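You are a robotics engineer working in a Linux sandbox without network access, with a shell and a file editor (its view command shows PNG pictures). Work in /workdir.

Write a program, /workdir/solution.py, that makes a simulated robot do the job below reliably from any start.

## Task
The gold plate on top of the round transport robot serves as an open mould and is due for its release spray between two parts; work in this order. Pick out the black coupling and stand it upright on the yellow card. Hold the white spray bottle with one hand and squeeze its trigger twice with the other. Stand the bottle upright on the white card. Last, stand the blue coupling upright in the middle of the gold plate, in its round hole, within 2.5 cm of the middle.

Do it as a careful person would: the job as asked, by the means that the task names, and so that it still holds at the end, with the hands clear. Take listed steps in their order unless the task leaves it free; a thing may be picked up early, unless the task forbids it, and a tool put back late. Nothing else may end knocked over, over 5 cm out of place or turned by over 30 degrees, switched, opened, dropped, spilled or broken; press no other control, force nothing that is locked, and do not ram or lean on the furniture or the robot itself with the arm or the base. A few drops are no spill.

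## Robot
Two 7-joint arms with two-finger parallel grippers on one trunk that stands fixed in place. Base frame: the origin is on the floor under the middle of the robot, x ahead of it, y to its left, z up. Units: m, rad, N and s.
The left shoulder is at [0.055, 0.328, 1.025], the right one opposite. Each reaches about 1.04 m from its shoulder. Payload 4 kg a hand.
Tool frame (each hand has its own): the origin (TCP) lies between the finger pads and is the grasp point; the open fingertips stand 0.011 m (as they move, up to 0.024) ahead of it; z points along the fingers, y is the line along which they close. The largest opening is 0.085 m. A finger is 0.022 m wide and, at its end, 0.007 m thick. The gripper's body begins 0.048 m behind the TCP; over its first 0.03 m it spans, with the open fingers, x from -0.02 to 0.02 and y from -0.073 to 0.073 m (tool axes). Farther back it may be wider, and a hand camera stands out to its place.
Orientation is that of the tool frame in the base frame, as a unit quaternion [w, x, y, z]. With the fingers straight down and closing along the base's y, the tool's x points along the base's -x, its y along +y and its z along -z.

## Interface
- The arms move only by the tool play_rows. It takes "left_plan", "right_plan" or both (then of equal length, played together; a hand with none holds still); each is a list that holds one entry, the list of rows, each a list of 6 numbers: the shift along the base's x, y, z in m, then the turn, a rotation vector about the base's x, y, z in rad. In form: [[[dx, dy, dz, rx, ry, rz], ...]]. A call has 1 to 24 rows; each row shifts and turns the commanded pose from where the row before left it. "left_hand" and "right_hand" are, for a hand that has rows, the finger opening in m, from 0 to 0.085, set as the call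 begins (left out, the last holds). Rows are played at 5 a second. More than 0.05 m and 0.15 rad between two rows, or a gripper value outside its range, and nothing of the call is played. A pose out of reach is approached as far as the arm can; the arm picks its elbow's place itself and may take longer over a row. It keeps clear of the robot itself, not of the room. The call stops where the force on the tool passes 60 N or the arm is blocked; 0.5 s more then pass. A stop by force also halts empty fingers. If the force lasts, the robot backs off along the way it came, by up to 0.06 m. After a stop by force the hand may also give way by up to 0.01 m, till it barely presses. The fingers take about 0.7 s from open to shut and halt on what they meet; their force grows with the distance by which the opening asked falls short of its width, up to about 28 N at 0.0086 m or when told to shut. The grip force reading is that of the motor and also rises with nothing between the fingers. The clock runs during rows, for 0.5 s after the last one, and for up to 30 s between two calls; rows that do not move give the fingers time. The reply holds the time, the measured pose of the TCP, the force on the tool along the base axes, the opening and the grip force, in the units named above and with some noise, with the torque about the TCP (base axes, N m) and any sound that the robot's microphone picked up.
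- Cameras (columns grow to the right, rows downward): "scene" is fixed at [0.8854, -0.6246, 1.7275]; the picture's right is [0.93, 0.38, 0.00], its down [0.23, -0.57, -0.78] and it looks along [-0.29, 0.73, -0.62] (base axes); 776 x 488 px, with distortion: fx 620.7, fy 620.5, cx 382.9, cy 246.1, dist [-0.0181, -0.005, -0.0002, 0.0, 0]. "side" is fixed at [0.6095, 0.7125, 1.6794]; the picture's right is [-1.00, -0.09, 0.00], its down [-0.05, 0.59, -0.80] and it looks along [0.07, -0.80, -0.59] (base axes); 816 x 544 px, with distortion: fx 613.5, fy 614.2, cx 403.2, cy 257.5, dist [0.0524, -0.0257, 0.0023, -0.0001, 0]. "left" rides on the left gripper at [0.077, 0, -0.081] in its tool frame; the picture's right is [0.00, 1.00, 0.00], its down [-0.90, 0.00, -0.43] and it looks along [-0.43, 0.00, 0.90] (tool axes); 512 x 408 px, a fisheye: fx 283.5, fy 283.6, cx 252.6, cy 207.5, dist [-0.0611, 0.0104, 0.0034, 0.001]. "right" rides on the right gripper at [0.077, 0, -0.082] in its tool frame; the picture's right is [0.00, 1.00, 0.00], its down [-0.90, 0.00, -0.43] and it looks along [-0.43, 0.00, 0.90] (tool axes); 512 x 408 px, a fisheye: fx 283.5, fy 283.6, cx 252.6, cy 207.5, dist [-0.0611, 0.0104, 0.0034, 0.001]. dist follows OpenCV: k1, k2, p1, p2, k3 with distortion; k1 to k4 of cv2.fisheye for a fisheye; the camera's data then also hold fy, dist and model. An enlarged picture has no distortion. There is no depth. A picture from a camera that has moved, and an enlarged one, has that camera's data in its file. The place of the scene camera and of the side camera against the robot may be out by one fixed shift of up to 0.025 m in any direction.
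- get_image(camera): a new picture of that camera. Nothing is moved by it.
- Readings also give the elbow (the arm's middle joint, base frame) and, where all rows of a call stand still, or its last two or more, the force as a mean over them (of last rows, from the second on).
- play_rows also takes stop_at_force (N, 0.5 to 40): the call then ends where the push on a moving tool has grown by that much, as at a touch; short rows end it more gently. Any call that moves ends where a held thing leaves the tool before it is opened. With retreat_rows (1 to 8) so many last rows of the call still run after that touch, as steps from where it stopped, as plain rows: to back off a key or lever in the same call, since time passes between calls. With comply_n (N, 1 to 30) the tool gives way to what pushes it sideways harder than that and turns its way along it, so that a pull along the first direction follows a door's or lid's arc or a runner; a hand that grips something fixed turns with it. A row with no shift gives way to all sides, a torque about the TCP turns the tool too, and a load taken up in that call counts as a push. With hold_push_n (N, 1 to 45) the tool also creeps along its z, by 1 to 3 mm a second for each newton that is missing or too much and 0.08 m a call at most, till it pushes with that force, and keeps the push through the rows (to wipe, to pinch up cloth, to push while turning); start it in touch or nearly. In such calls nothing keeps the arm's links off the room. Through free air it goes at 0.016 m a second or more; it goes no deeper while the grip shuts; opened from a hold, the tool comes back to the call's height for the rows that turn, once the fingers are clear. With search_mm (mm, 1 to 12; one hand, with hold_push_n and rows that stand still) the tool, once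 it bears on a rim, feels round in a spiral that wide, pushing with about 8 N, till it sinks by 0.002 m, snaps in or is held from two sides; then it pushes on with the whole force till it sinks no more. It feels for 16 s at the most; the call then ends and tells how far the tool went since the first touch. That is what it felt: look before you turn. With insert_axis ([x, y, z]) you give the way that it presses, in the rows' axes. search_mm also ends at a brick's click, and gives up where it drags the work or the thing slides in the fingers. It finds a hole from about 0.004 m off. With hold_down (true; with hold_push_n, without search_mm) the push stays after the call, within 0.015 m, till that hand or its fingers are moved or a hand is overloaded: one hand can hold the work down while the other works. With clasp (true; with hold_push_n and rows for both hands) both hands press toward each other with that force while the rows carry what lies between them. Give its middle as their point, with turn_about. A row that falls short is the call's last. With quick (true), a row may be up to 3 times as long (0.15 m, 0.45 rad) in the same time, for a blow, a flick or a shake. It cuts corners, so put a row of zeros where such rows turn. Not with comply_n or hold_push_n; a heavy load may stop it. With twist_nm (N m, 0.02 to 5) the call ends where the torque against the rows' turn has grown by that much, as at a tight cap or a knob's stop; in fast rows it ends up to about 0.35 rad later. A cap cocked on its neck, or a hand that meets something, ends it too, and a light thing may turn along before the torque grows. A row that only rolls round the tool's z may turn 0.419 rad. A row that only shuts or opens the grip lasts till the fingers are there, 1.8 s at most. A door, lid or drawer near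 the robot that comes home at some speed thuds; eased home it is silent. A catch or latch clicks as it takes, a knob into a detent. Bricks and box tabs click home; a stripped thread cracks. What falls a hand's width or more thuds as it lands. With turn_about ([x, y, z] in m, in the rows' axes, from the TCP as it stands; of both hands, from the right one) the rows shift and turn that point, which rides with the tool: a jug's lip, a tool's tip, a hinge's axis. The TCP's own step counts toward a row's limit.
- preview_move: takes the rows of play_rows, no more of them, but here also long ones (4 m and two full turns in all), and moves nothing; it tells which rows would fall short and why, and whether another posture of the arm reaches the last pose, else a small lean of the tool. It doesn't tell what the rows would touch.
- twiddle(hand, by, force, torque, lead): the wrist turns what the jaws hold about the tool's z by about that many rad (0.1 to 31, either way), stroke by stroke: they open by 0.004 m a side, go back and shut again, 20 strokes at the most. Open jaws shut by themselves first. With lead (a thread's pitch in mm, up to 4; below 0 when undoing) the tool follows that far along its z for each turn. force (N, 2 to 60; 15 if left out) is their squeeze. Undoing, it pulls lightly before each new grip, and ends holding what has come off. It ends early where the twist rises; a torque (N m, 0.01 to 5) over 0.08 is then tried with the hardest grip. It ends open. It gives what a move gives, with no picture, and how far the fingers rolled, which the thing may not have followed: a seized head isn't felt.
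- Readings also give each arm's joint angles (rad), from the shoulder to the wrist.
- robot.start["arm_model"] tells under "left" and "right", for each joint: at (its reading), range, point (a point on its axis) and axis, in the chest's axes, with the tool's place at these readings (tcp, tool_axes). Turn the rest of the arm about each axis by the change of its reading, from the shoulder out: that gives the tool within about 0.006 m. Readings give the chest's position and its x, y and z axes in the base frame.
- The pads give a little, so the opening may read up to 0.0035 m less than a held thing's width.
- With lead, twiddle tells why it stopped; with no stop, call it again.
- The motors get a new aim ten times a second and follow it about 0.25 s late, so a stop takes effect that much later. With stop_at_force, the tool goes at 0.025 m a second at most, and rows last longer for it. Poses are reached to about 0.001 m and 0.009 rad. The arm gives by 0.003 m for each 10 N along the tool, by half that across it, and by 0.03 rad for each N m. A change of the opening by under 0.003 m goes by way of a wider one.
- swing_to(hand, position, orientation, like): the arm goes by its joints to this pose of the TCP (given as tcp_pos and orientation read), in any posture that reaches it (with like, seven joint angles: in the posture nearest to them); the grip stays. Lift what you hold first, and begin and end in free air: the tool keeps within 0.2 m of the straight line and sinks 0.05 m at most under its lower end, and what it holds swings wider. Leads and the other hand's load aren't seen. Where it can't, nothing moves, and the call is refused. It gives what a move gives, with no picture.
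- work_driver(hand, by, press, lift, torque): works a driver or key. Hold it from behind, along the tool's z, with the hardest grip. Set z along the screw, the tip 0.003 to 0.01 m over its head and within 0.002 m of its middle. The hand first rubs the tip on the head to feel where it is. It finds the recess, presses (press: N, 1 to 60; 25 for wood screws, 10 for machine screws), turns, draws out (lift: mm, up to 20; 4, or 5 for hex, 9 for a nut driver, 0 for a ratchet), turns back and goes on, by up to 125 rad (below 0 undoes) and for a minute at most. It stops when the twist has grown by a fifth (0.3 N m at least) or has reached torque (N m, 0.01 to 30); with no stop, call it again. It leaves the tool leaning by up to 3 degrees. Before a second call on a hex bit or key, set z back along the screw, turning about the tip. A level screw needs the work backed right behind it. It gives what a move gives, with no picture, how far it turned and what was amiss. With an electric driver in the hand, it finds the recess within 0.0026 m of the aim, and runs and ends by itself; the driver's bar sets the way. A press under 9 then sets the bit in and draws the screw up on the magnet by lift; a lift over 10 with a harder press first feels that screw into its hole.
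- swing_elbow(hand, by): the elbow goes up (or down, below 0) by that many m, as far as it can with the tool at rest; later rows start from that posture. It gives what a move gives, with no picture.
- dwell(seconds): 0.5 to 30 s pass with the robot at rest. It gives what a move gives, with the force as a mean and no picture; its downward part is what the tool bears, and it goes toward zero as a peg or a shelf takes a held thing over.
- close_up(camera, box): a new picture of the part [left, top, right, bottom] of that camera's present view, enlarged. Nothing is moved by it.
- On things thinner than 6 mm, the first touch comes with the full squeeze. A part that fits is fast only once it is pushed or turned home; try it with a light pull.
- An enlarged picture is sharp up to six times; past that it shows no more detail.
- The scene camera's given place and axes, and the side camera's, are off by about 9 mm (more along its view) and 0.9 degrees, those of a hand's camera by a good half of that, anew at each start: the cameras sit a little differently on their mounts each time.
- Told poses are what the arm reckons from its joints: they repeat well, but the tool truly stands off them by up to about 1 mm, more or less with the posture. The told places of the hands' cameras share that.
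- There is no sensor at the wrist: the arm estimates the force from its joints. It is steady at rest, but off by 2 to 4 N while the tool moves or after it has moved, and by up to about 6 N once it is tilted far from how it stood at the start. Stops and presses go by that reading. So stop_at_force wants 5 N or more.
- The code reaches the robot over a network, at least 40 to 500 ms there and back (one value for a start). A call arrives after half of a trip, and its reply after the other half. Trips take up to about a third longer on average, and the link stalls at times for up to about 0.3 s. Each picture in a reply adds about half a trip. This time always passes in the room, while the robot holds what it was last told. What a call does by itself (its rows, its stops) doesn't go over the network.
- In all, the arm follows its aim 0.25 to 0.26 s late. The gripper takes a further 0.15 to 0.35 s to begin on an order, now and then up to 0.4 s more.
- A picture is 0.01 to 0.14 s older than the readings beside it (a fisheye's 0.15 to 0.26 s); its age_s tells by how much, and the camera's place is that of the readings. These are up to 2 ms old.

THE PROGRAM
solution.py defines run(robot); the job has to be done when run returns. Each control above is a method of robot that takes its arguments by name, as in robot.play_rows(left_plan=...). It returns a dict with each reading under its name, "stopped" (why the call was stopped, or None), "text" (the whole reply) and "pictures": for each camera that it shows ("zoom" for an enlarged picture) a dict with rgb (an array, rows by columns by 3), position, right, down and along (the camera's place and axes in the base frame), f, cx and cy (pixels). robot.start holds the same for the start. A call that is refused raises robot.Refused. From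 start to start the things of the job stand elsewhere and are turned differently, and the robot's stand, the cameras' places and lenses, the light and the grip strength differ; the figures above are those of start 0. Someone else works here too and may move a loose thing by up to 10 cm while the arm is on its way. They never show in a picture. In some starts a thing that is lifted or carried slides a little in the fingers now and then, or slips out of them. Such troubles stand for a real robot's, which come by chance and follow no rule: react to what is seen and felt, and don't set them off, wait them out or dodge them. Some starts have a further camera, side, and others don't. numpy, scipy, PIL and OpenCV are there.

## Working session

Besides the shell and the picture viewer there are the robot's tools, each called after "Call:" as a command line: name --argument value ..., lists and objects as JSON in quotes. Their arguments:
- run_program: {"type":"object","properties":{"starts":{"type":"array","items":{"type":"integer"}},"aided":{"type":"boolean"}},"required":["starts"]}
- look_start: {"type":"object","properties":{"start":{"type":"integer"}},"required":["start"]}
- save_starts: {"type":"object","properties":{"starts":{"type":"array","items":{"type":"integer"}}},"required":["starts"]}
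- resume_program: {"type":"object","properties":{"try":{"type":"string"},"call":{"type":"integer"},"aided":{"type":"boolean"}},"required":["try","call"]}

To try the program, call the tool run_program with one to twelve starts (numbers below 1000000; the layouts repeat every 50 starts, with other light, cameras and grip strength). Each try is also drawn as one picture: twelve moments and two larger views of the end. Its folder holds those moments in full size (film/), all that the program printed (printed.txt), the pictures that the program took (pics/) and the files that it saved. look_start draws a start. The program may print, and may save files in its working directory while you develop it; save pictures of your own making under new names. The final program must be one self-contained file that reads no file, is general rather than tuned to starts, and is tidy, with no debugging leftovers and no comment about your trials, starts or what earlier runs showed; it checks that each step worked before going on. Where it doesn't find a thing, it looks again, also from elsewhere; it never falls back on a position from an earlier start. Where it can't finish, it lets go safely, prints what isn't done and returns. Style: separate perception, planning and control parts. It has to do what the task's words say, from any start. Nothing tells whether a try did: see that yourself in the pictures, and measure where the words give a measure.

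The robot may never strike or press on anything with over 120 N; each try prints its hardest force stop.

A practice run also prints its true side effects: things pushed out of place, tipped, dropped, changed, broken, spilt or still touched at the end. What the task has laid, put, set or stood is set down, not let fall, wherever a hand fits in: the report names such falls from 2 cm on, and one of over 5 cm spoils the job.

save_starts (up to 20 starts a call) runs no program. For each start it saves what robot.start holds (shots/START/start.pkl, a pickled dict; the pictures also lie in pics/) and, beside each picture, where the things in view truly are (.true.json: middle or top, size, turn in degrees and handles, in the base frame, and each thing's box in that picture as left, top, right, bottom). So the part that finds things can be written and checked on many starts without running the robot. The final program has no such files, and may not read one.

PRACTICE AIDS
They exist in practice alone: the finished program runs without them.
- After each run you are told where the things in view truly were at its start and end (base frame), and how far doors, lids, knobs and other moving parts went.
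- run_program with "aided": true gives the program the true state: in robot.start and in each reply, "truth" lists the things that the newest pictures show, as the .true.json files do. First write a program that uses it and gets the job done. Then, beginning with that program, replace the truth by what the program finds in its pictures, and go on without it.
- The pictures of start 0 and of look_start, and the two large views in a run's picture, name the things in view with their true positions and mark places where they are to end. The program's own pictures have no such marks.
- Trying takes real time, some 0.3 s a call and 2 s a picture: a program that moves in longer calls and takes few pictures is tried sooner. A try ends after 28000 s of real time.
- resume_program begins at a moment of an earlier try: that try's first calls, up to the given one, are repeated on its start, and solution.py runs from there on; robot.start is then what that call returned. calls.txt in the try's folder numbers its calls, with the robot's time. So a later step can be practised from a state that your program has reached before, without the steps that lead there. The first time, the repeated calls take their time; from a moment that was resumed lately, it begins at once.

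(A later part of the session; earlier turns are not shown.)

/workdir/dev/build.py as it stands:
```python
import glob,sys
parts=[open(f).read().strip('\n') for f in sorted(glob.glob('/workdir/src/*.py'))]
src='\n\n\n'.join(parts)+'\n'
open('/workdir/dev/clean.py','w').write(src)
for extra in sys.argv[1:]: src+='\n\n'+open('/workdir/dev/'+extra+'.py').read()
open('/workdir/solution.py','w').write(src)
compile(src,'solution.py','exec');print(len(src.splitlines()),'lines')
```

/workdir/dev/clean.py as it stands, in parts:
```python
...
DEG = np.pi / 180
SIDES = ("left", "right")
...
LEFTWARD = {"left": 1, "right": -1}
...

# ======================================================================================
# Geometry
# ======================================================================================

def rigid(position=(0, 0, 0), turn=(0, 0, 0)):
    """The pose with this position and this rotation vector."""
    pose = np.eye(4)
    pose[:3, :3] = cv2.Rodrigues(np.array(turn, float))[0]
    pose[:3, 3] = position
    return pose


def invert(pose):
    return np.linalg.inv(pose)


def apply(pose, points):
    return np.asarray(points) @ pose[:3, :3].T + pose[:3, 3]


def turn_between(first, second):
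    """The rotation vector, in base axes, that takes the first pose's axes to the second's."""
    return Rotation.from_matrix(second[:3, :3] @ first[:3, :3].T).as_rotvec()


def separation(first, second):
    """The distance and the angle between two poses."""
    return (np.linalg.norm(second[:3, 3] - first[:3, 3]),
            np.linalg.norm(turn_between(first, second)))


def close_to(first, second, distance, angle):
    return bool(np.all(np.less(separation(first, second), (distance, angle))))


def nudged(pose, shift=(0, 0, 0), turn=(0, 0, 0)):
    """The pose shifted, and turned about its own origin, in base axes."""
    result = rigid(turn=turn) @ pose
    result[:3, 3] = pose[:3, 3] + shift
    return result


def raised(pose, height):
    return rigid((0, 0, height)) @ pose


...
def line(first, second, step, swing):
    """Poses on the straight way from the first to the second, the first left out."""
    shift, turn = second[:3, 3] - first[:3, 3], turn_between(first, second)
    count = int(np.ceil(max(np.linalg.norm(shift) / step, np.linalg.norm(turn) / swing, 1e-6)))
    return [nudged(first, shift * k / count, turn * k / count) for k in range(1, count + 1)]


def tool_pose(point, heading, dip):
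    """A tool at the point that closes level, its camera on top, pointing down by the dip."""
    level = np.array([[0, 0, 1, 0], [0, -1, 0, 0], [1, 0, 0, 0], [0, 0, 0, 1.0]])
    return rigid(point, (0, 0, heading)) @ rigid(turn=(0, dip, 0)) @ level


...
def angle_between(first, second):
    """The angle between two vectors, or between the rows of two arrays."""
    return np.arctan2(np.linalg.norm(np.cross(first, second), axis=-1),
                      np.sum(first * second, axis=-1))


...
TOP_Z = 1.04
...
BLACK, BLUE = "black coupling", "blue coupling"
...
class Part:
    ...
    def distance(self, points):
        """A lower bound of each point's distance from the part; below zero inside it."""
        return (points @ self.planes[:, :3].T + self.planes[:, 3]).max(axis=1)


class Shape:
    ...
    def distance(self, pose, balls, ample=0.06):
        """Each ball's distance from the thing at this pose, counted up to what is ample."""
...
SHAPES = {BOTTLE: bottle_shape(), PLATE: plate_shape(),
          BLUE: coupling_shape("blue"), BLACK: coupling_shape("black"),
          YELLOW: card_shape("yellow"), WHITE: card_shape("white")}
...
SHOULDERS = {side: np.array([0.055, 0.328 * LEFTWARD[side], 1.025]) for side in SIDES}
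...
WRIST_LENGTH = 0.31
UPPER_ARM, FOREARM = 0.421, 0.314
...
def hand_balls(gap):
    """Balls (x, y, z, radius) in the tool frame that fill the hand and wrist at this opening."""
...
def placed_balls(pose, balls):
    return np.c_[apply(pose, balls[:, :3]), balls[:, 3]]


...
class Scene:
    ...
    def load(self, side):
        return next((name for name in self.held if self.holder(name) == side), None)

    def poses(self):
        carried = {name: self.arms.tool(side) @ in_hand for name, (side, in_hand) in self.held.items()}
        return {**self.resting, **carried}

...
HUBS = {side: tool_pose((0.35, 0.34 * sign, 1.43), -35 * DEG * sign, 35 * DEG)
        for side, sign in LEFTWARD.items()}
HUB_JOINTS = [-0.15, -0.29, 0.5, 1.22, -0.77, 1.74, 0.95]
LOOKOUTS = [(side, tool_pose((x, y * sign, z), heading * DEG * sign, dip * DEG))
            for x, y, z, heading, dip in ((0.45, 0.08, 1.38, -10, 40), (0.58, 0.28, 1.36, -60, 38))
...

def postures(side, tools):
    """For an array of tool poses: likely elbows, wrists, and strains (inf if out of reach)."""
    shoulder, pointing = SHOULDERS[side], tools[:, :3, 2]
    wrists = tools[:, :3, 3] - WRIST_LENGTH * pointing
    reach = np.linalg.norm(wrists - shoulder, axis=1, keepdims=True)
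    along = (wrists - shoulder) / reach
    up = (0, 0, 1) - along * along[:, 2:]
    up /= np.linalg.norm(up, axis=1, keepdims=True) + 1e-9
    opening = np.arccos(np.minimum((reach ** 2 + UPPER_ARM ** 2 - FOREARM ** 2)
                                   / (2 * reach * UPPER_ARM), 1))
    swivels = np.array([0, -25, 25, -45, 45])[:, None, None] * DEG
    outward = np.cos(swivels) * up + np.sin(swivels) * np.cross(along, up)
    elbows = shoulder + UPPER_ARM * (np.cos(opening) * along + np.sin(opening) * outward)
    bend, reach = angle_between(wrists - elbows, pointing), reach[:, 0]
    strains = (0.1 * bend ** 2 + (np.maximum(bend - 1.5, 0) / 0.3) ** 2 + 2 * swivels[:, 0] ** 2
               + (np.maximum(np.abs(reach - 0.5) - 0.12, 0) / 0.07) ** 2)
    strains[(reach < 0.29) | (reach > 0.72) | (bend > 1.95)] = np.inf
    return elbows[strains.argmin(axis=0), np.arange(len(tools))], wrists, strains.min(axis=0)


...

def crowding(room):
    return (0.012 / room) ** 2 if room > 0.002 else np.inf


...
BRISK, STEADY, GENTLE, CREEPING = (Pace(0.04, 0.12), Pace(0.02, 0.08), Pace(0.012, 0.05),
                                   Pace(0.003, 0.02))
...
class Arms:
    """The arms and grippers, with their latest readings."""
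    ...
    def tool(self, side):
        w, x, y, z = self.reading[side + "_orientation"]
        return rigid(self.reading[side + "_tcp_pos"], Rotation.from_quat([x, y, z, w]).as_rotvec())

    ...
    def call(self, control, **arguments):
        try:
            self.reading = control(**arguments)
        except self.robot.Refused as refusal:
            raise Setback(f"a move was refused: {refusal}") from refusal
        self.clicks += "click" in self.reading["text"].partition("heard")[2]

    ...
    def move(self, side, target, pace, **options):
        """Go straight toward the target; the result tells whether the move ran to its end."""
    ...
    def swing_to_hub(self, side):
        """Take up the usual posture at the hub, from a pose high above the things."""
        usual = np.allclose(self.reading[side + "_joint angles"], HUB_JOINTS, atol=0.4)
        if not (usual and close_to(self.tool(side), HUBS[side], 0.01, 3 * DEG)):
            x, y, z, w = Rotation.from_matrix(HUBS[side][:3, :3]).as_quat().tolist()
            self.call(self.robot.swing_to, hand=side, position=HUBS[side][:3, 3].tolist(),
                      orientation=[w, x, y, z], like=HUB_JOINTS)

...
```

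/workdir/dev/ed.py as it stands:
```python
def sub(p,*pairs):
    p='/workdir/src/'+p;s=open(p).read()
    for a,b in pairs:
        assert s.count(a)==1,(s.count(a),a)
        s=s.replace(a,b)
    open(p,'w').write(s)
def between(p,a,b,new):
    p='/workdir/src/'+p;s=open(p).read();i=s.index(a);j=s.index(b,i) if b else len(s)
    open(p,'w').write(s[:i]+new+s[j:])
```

View /workdir/dev/a.png

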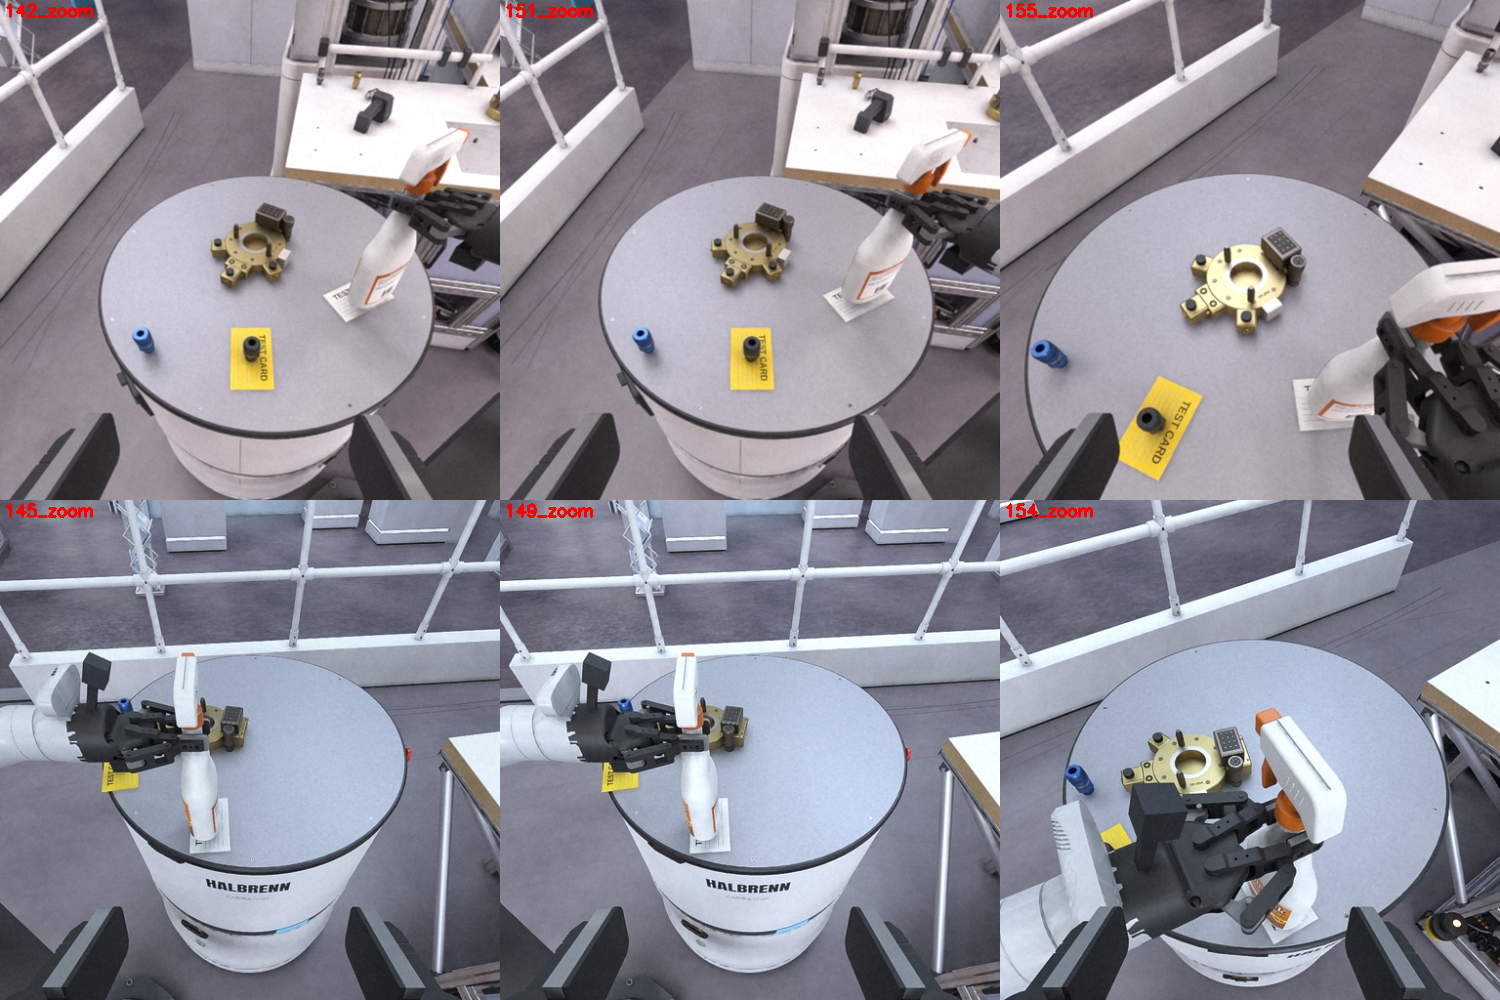

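```bash
cd /workdir && cp -r src dev/src_v1 && cat > dev/e1.py <<'EOF'
from ed import *
between('src/40_planning.py','def postures(side, tools):','def crowding(room):','')
sub('src/40_planning.py',('HUB_JOINTS = [-0.15, -0.29, 0.5, 1.22, -0.77, 1.74, 0.95]\n','HUB_JOINTS = [-0.15, -0.29, 0.5, 1.22, -0.77, 1.74, 0.95]\n'))
open('src/25_kinematics.py','w').write('''# ======================================================================================
# Models: the arms
# ======================================================================================

SWIVELS = np.array([0, -20, 20, -40, 40]) * DEG
JOINT_LIMITS = np.array([2.9, 2.1, 2.9, 2.45, 2.9, 1.95, 2.9])
ELBOW = 3

Postures = namedtuple("Postures", "joints elbows strains")
Postures.__doc__ = "Arrays with one row for each swivel of the elbow and each way to bend the wrist."


def dot(first, second):
    return np.sum(first * second, axis=-1)


def beyond(value, limit, scale):
    """A cost that sets in where the value passes the limit."""
    return (np.maximum(value - limit, 0) / scale) ** 2


def wrists_of(tools):
    return tools[:, :3, 3] - WRIST_LENGTH * tools[:, :3, 2]


def postures(side, tools):
    """The rough postures that give these tool poses; the strain is inf where one is impossible."""
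    shoulder, wrists = SHOULDERS[side], wrists_of(tools)
    reach = np.linalg.norm(wrists - shoulder, axis=1, keepdims=True)
    along = (wrists - shoulder) / reach
    up = (0, 0, 1) - along * along[:, 2:]
    up /= np.linalg.norm(up, axis=1, keepdims=True) + 1e-9
    swivels = SWIVELS[:, None, None]
    outward = np.cos(swivels) * up + np.sin(swivels) * np.cross(along, up)
    opening = np.arccos(np.minimum((reach ** 2 + UPPER_ARM ** 2 - FOREARM ** 2)
                                   / (2 * reach * UPPER_ARM), 1))
    upper = np.cos(opening) * along + np.sin(opening) * outward
    elbows = shoulder + UPPER_ARM * upper
    fore, hinge = (wrists - elbows) / FOREARM, np.cross(outward, along)

    front = np.cross(hinge, upper)
    forward = -np.copysign(1, front[..., 2])
    twist = np.arctan2(forward * hinge[..., 2], np.abs(front[..., 2]))
    pitch = np.arctan2(forward * np.hypot(front[..., 2], hinge[..., 2]), upper[..., 2])
    level_hinge = np.cos(twist)[..., None] * hinge + np.sin(twist)[..., None] * front
    swing = np.arctan2(level_hinge[..., 0], level_hinge[..., 1])
    x, y, z = tools[:, :3, :3].transpose(2, 0, 1)
    sense = LEFTWARD[side]
    joints = np.concatenate([np.stack([
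        sense * swing, pitch, sense * twist, angle_between(upper, fore),
        sense * np.arctan2(bend * dot(z, hinge), bend * dot(z, np.cross(hinge, fore))),
        bend * angle_between(fore, z),
        sense * np.arctan2(-bend * dot(fore, y), bend * dot(fore, x))], axis=-1) for bend in (1, -1)])

    roll, bend, spin = np.abs(joints[..., 4:]).transpose(2, 0, 1)
    straightness = -np.hypot(np.sin(bend), 0.35 * np.cos(roll))
    strains = (2 * np.tile(SWIVELS, 2)[:, None] ** 2 + beyond(np.abs(reach[:, 0] - 0.5), 0.12, 0.07)
               + 0.1 * bend ** 2 + beyond(bend, 1.5, 0.3) + beyond(straightness, -0.45, 0.15)
               + beyond(roll, np.pi / 2, 0.7) + beyond(spin, 2.1, 0.5))
    strains[(np.abs(joints) > JOINT_LIMITS).any(axis=-1) | (reach[:, 0] > 0.72)] = np.inf
    return Postures(joints, np.concatenate([elbows, elbows]), strains)


def strain(side, *tools):
    """For arrays of tool poses of equal length: at each index, the strain of the best posture
    in which to pass through them."""
    strains = postures(side, np.concatenate(tools)).strains
    return strains.reshape(len(strains), len(tools), -1).max(axis=1).min(axis=0)


class Chain:
    """An arm's exact kinematics, from the robot's own model of it."""

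    def __init__(self, model, chest):
        self.rest, self.axes = np.array(model["at"]), np.array(model["axis"])
        self.points = np.add(model["point"], chest)
        self.tool = rigid(np.add(model["tcp"], chest))
        self.tool[:3, :3] = np.transpose(model["tool_axes"])

    def place(self, joints):
        """For rows of joint angles: the tool poses, and the points and axes of the joints."""
        motions, points, axes = np.tile(np.eye(4), (len(joints), 1, 1)), [], []
        for point, axis, angles in zip(self.points, self.axes, (joints - self.rest).T):
            points.append(motions[:, :3] @ np.r_[point, 1])
            axes.append(motions[:, :3, :3] @ axis)
            turns = np.tile(np.eye(4), (len(joints), 1, 1))
            turns[:, :3, :3] = Rotation.from_rotvec(np.outer(angles, axis)).as_matrix()
            motions = motions @ rigid(point) @ turns @ rigid(-point)
        return motions @ self.tool, np.stack(points, axis=1), np.stack(axes, axis=1)

    def solve(self, tools, joints):
        """Rows of joint angles, near the given ones, that give these tool poses."""
        for _ in range(6):
            reached, points, axes = self.place(joints)
            turns = Rotation.from_matrix(tools[:, :3, :3] @ reached[:, :3, :3].transpose(0, 2, 1))
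            errors = np.c_[(tools - reached)[:, :3, 3], turns.as_rotvec()][..., None]
            rates = np.concatenate([np.cross(axes, reached[:, None, :3, 3] - points), axes], axis=2)
            damped = rates.transpose(0, 2, 1) @ rates + 0.001 * np.eye(6)
            joints = joints + (rates @ np.linalg.solve(damped, errors))[..., 0]
        return joints
''')
EOF
cat dev/ed.py; python3 -c "
import sys;sys.path.insert(0,'dev');exec(open('dev/e1.py').read())"; python3 dev/build.py; cat > dev/k1.py <<'EOF'
import pickle,time
exec(open('/workdir/dev/clean.py').read())
np.set_printoptions(precision=2,suppress=True,linewidth=200)
S=pickle.load(open('/workdir/shots/0/start.pkl','rb'))
for h in SIDES:
    C=Chain(S['arm_model'][h],S['chest position']);sg=LEFTWARD[h]
    tools=np.array([HUBS[h],tool_pose((.72,-.05*sg,1.14),-50*DEG*sg,35*DEG),tool_pose((.955,0,1.229),-37*DEG*sg,0),tool_pose((.35,0,1.27),-90*DEG*sg,0),tool_pose((.52,.08*sg,1.26),0,0)])
    t=time.time();P=postures(h,tools);print(time.time()-t)
    for i,T in enumerate(tools):
        k=P.strains[:,i].argmin();q=P.joints[:,i];q2=C.solve(np.tile(T,(10,1,1)),q);R,p,_=C.place(q);R2,p2,_=C.place(q2)
        print(h,i,P.strains[:,i],q[k],q2[k],'err',np.abs(R-T)[:,:3,3].max(),np.abs(R-T)[:,:3,:3].max(),np.abs(R2-T).max(),np.abs(q2-q).max(),np.abs(p2[:,3]-P.elbows[:,i]).max())
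EOF
python3 dev/k1.py
```

```text
def sub(p,*pairs):
    p='/workdir/src/'+p;s=open(p).read()
    for a,b in pairs:
        assert s.count(a)==1,(s.count(a),a)
        s=s.replace(a,b)
    open(p,'w').write(s)
def between(p,a,b,new):
    p='/workdir/src/'+p;s=open(p).read();i=s.index(a);j=s.index(b,i) if b else len(s)
    open(p,'w').write(s[:i]+new+s[j:])
1638 linesTraceback (most recent call last):
  File "<string>", line 2, in <module>
    import sys;sys.path.insert(0,'dev');exec(open('dev/e1.py').read())
                                        ~~~~^^^^^^^^^^^^^^^^^^^^^^^^^^
  File "<string>", line 2, in <module>
    import sys;sys.path.insert(0,'dev');exec(open('dev/e1.py').read())
  File "/workdir/dev/ed.py", line 8, in between
    p='/workdir/src/'+p;s=open(p).read();i=s.index(a);j=s.index(b,i) if b else len(s)
                          ~~~~^^^
FileNotFoundError: [Errno 2] No such file or directory: '/workdir/src/src/40_planning.py'
Traceback (most recent call last):
  File "/workdir/dev/k1.py", line 6, in <module>
    C=Chain(S['arm_model'][h],S['chest position']);sg=LEFTWARD[h]
      ^^^^^
NameError: name 'Chain' is not defined
```

```bash
cd /workdir && sed -i "s#between('src/#between('#; /^sub('src/d" dev/e1.py && PYTHONPATH=dev python3 dev/e1.py && python3 dev/build.py && python3 dev/k1.py
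```

```text
1715 lines
0.0009572505950927734
left 0 [ inf 1.44  inf 1.43  inf  inf 2.5   inf 3.51  inf] [ 0.21 -0.33  0.63  1.2  -0.61  1.63  0.83] [ 0.2  -0.36  0.6   1.22 -0.59  1.63  0.82] err 0.012491387180267766 0.0001887932516143609 1.209062811535766e-07 0.030293087328323087 0.008185078827951997
left 1 [0.04 0.27 0.31 1.01 1.08 1.36  inf 0.62  inf 1.09] [ 0.35  0.57  0.    1.2  -0.77  0.63  0.98] [ 0.35  0.56 -0.    1.22 -0.77  0.62  0.98] err 0.014346856386321827 0.00022976318085443648 1.47929922644785e-07 0.042162678988948654 0.007798505757243168
left 2 [1.34 2.33 1.88 3.24 3.13 1.28 2.39 1.52 4.24 2.26] [ 0.21  1.    0.    0.64  1.41 -0.44 -1.4 ] [ 0.21  0.98 -0.01  0.68  1.39 -0.43 -1.35] err 0.009936346275850494 0.00019711354684670557 5.796207240948981e-06 0.05942111063211919 0.011153256335078743
left 3 [0.25 0.4  2.02 1.05  inf 0.24 0.39 1.97 1.13  inf] [ 0.06  0.08  0.    2.08  1.54 -1.52 -0.98] [ 0.06  0.07 -0.    2.09  1.53 -1.51 -0.98] err 0.018800307568159758 0.0002820824002018518 1.057547465821429e-06 0.12266761464721765 0.03252407998872864
left 4 [0.51 0.8  0.94  inf 2.41 0.13 0.46 0.31  inf 1.  ] [ 1.01  0.09  0.    2.11 -1.22 -1.13  0.86] [ 1.02  0.09 -0.01  2.11 -1.23 -1.14  0.87] err 0.013212329870350967 0.00037487597529858006 1.69999984311886e-07 0.08658842068836359 0.019666301211550538
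0.0006814002990722656
right 0 [ inf  inf 1.44  inf 1.43  inf  inf 2.5   inf 3.51] [ 0.21 -0.33  0.63  1.2  -0.61  1.63  0.83] [ 0.2  -0.36  0.6   1.22 -0.59  1.63  0.82] err 0.012283586916644107 0.00025654894245413784 8.448858113130342e-07 0.029827792054899716 0.008140349613538378
right 1 [0.04 0.31 0.27 1.08 1.01 1.36 0.62  inf 1.09  inf] [ 0.35  0.57  0.    1.2  -0.77  0.63  0.98] [ 0.35  0.56 -0.    1.22 -0.77  0.62  0.99] err 0.014137108560646205 0.0003117623648599937 7.945801170361477e-07 0.04193210030869632 0.00778681467865977
right 2 [1.34 1.88 2.33 3.13 3.24 1.28 1.52 2.39 2.26 4.24] [ 0.21  1.   -0.    0.64  1.41 -0.44 -1.4 ] [ 0.21  0.98 -0.01  0.68  1.38 -0.43 -1.35] err 0.00984467696684177 0.00021000354555363704 5.8733130411381396e-06 0.06030705268188297 0.011294678186824336
right 3 [0.25 2.02 0.4   inf 1.05 0.24 1.97 0.39  inf 1.13] [ 0.06  0.08 -0.    2.08  1.54 -1.52 -0.98] [ 0.06  0.07 -0.    2.09  1.53 -1.51 -0.98] err 0.018529948006109687 0.00027183190747110406 9.825582968359114e-07 0.12046672724679497 0.03204266642682696
right 4 [0.51 0.94 0.8  2.41  inf 0.13 0.31 0.46 1.    inf] [ 1.01  0.09 -0.    2.11 -1.22 -1.13  0.86] [ 1.02  0.09 -0.01  2.11 -1.23 -1.14  0.87] err 0.013225887204356676 0.00029652337967860836 9.699995300316289e-07 0.08544073216464776 0.019473386114098476
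```

```bash
cd /workdir && cat > dev/t_swing.py <<'EOF'
def run(robot):
    a=Arms(robot);h='left';C=Chain(robot.start['arm_model'][h],robot.start['chest position'])
    def best(T,rows=slice(None)):
        P=postures(h,T[None]);k=np.arange(10)[rows][P.strains[rows,0].argmin()];return C.solve(T[None],P.joints[k])[0]
    def swing(T,q,tag=''):
        q0=np.array(a.reading[h+'_joint angles']);t0=a.reading['time'];x,y,z,w=Rotation.from_matrix(T[:3,:3]).as_quat().tolist()
        tools=C.place(np.linspace(q0,q,30))[0];p=tools[:,:3,3];ch=np.linspace(p[0],p[-1],100);dev=cdist(p,ch).min(axis=1).max();sink=min(p[0,2],p[-1,2])-p[:,2].min()
        try: a.call(robot.swing_to,hand=h,position=T[:3,3].tolist(),orientation=[w,x,y,z],like=q.tolist())
        except Setback as e: print(tag,'REFUSED',e,'dev%.2f sink%.2f'%(dev,sink));return
        d,an=separation(a.tool(h),T)
        print(tag,'T%.1f dq%.2f len%.2f dev%.2f sink%.2f | qerr%.2f err%.1fmm %.1fdeg'%(a.reading['time']-t0,np.abs(q-q0).max(),np.linalg.norm(np.diff(p,axis=0),axis=1).sum(),dev,sink,np.abs(q-a.reading[h+'_joint angles']).max(),d*1e3,an/DEG),a.reading['stopped'])
    def blue():
        r=robot.get_image(camera='scene');return [(t['centre'],t['tilt']) for t in r['truth'] if t['name']==BLUE]
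    b=rigid([*[t for t in robot.start['truth'] if t['name']==BLUE][0]['centre'][:2],TOP_Z])
    a.move(h,raised(a.tool(h),.1),BRISK,left_hand=0.0);a.swing_to_hub(h)
    for T in (nudged(HUBS[h],(.002,0,0)),nudged(HUBS[h],(.03,0,0)),tool_pose((.6,.3,1.4),0,0),tool_pose((.7,.3,1.3),.5,0),tool_pose((.6,.2,1.35),-1,0),HUBS[h],tool_pose((.7,.3,1.25),-.5,0),HUBS[h]):
        swing(T,best(T))
    def ends(off):
        A=tool_pose((.58+off,.55,1.083),20*DEG,70*DEG);B=tool_pose((.58+off,.12,1.083),-40*DEG,55*DEG);return A,best(A),B,best(B)
    def clear(off):
        A,qa,B,qb=ends(off);tools=C.place(np.linspace(qa,qb,100))[0]
        f=lambda tools:min(SHAPES[BLUE].distance(b,placed_balls(t,hand_balls(0.0))).min() for t in tools)
        return f(tools),f(line(A,B,.005,1)),tools[:,2,3].min()
    offs=np.arange(-.1,.06,.004);cl=np.array([clear(o) for o in offs])
    for want in (.006,-.006):
        i=np.argmax(cl[:,0]<want)-(want>0);A,qa,B,qb=ends(offs[i]);print('offset',offs[i],'clear joint line/straight/lowest',cl[i])
        swing(raised(A,.12),best(raised(A,.12)));swing(A,qa);swing(B,qb,'probe');print(blue());swing(raised(B,.15),best(raised(B,.15)))
    print(a.reading['text'][-400:])
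EOF
python3 dev/build.py t_swing
```

```text
1745 lines
```

Call:
run_program --starts '[1]' --aided true

```text
start 1: the program ran to its end; ended at 79 s after 20 calls; force stops 0; side effects: coupling tipped; picture: runs/019_start1/film.png
truly, at the start (base frame, m): black coupling middle [0.754, 0.02, 1.075], turned -45.0 degrees; index card middle [0.535, 0.187, 1.041], turned 146.0 degrees; spray bottle middle [0.655, -0.139, 1.175], turned 123.0 degrees; spray bottle trigger middle [0.676, -0.169, 1.265], turned to -0.0 degrees (shut 0.0, open 20.0); index card middle [0.523, -0.078, 1.041], turned -96.0 degrees; blue coupling middle [0.659, 0.334, 1.067], turned -171.0 degrees; large tool plate middle [0.75, 0.028, 1.07], turned -65.0 degrees
truly, at the end (base frame, m): black coupling middle [0.754, 0.02, 1.075], turned -45.0 degrees; index card middle [0.535, 0.187, 1.041], turned 146.0 degrees; spray bottle middle [0.655, -0.139, 1.175], turned 123.0 degrees; spray bottle trigger middle [0.676, -0.169, 1.265], turned to -0.0 degrees (shut 0.0, open 20.0); index card middle [0.523, -0.078, 1.041], turned -96.0 degrees; blue coupling middle [0.679, 0.257, 1.055], turned 55.0 degrees; large tool plate middle [0.75, 0.028, 1.07], turned -65.0 degrees
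truly, parts that move: spray bottle trigger turns from 0 (shut) to 20 (open) degrees: -0 at the start, -0 to -0 on the way, -0 at the end
 T1.3 dq0.16 len0.00 dev0.00 sink0.00 | qerr0.02 err0.2mm 0.2deg None
 T1.6 dq0.20 len0.03 dev0.00 sink0.00 | qerr0.02 err0.5mm 0.3deg None
 T7.2 dq2.15 len0.32 dev0.09 sink0.00 | qerr0.07 err0.3mm 0.2deg None
 T2.6 dq0.67 len0.16 dev0.03 sink0.00 | qerr0.01 err0.7mm 0.2deg None
 T9.2 dq2.80 len0.54 dev0.22 sink0.00 | qerr0.04 err0.3mm 0.2deg None
 T9.5 dq2.99 len0.90 dev0.35 sink0.00 | qerr0.02 err0.1mm 0.3deg None
 T8.5 dq2.59 len0.71 dev0.26 sink0.00 | qerr0.01 err0.4mm 0.4deg None
 T8.5 dq2.59 len0.71 dev0.26 sink0.00 | qerr0.02 err0.1mm 0.1deg None
offset -0.007999999999999924 clear joint line/straight/lowest [0.00877637 0.05146248 1.08020989]
 T4.3 dq0.74 len0.39 dev0.04 sink0.00 | qerr0.02 err0.6mm 0.3deg None
 T2.1 dq0.40 len0.12 dev0.01 sink0.00 | qerr0.01 err0.6mm 0.2deg None
probe T2.8 dq0.66 len0.44 dev0.04 sink0.00 | qerr0.02 err0.6mm 0.2deg None
[([0.659, 0.334, 1.067], 0)]
 T2.9 dq0.45 len0.15 dev0.01 sink0.00 | qerr0.00 err0.5mm 0.1deg None
offset 0.012000000000000094 clear joint line/straight/lowest [-0.00664659  0.03191188  1.07999065]
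 T2.8 dq0.65 len0.44 dev0.04 sink0.00 | qerr0.02 err0.5mm 0.4deg None
 T2.2 dq0.41 len0.12 dev0.01 sink0.00 | qerr0.02 err0.6mm 0.3deg None
probe T2.9 dq0.63 len0.44 dev0.04 sink0.00 | qerr0.02 err0.4mm 0.2deg None
[([0.679, 0.257, 1.055], 85)]
 T2.7 dq0.45 len0.15 dev0.01 sink0.00 | qerr0.01 err0.5mm 0.1deg None
s: [0.3737, -0.3357, 1.1296]
right_orientation: [0.001, 0.002, 1.0, 0.0]
right_force: [-0.6, -0.6, -1.3]
right_ft_torque: [0.03, -0.11, -0.01]
right_finger_gap: 0.0851
right_gripper_force: 0.1
right_joint angles: [1.963, -0.649, 1.11, 1.618, 0.593, 1.803, 2.342]
right_elbow: [0.164, -0.5581, 1.363]
chest position: [-0.0, -0.0, 1.0248]
chest axes: [[1.0, 0.0, 0.0], [0.0, 1.0, 0.0], [0.0, 0.0, 1.0]]
```

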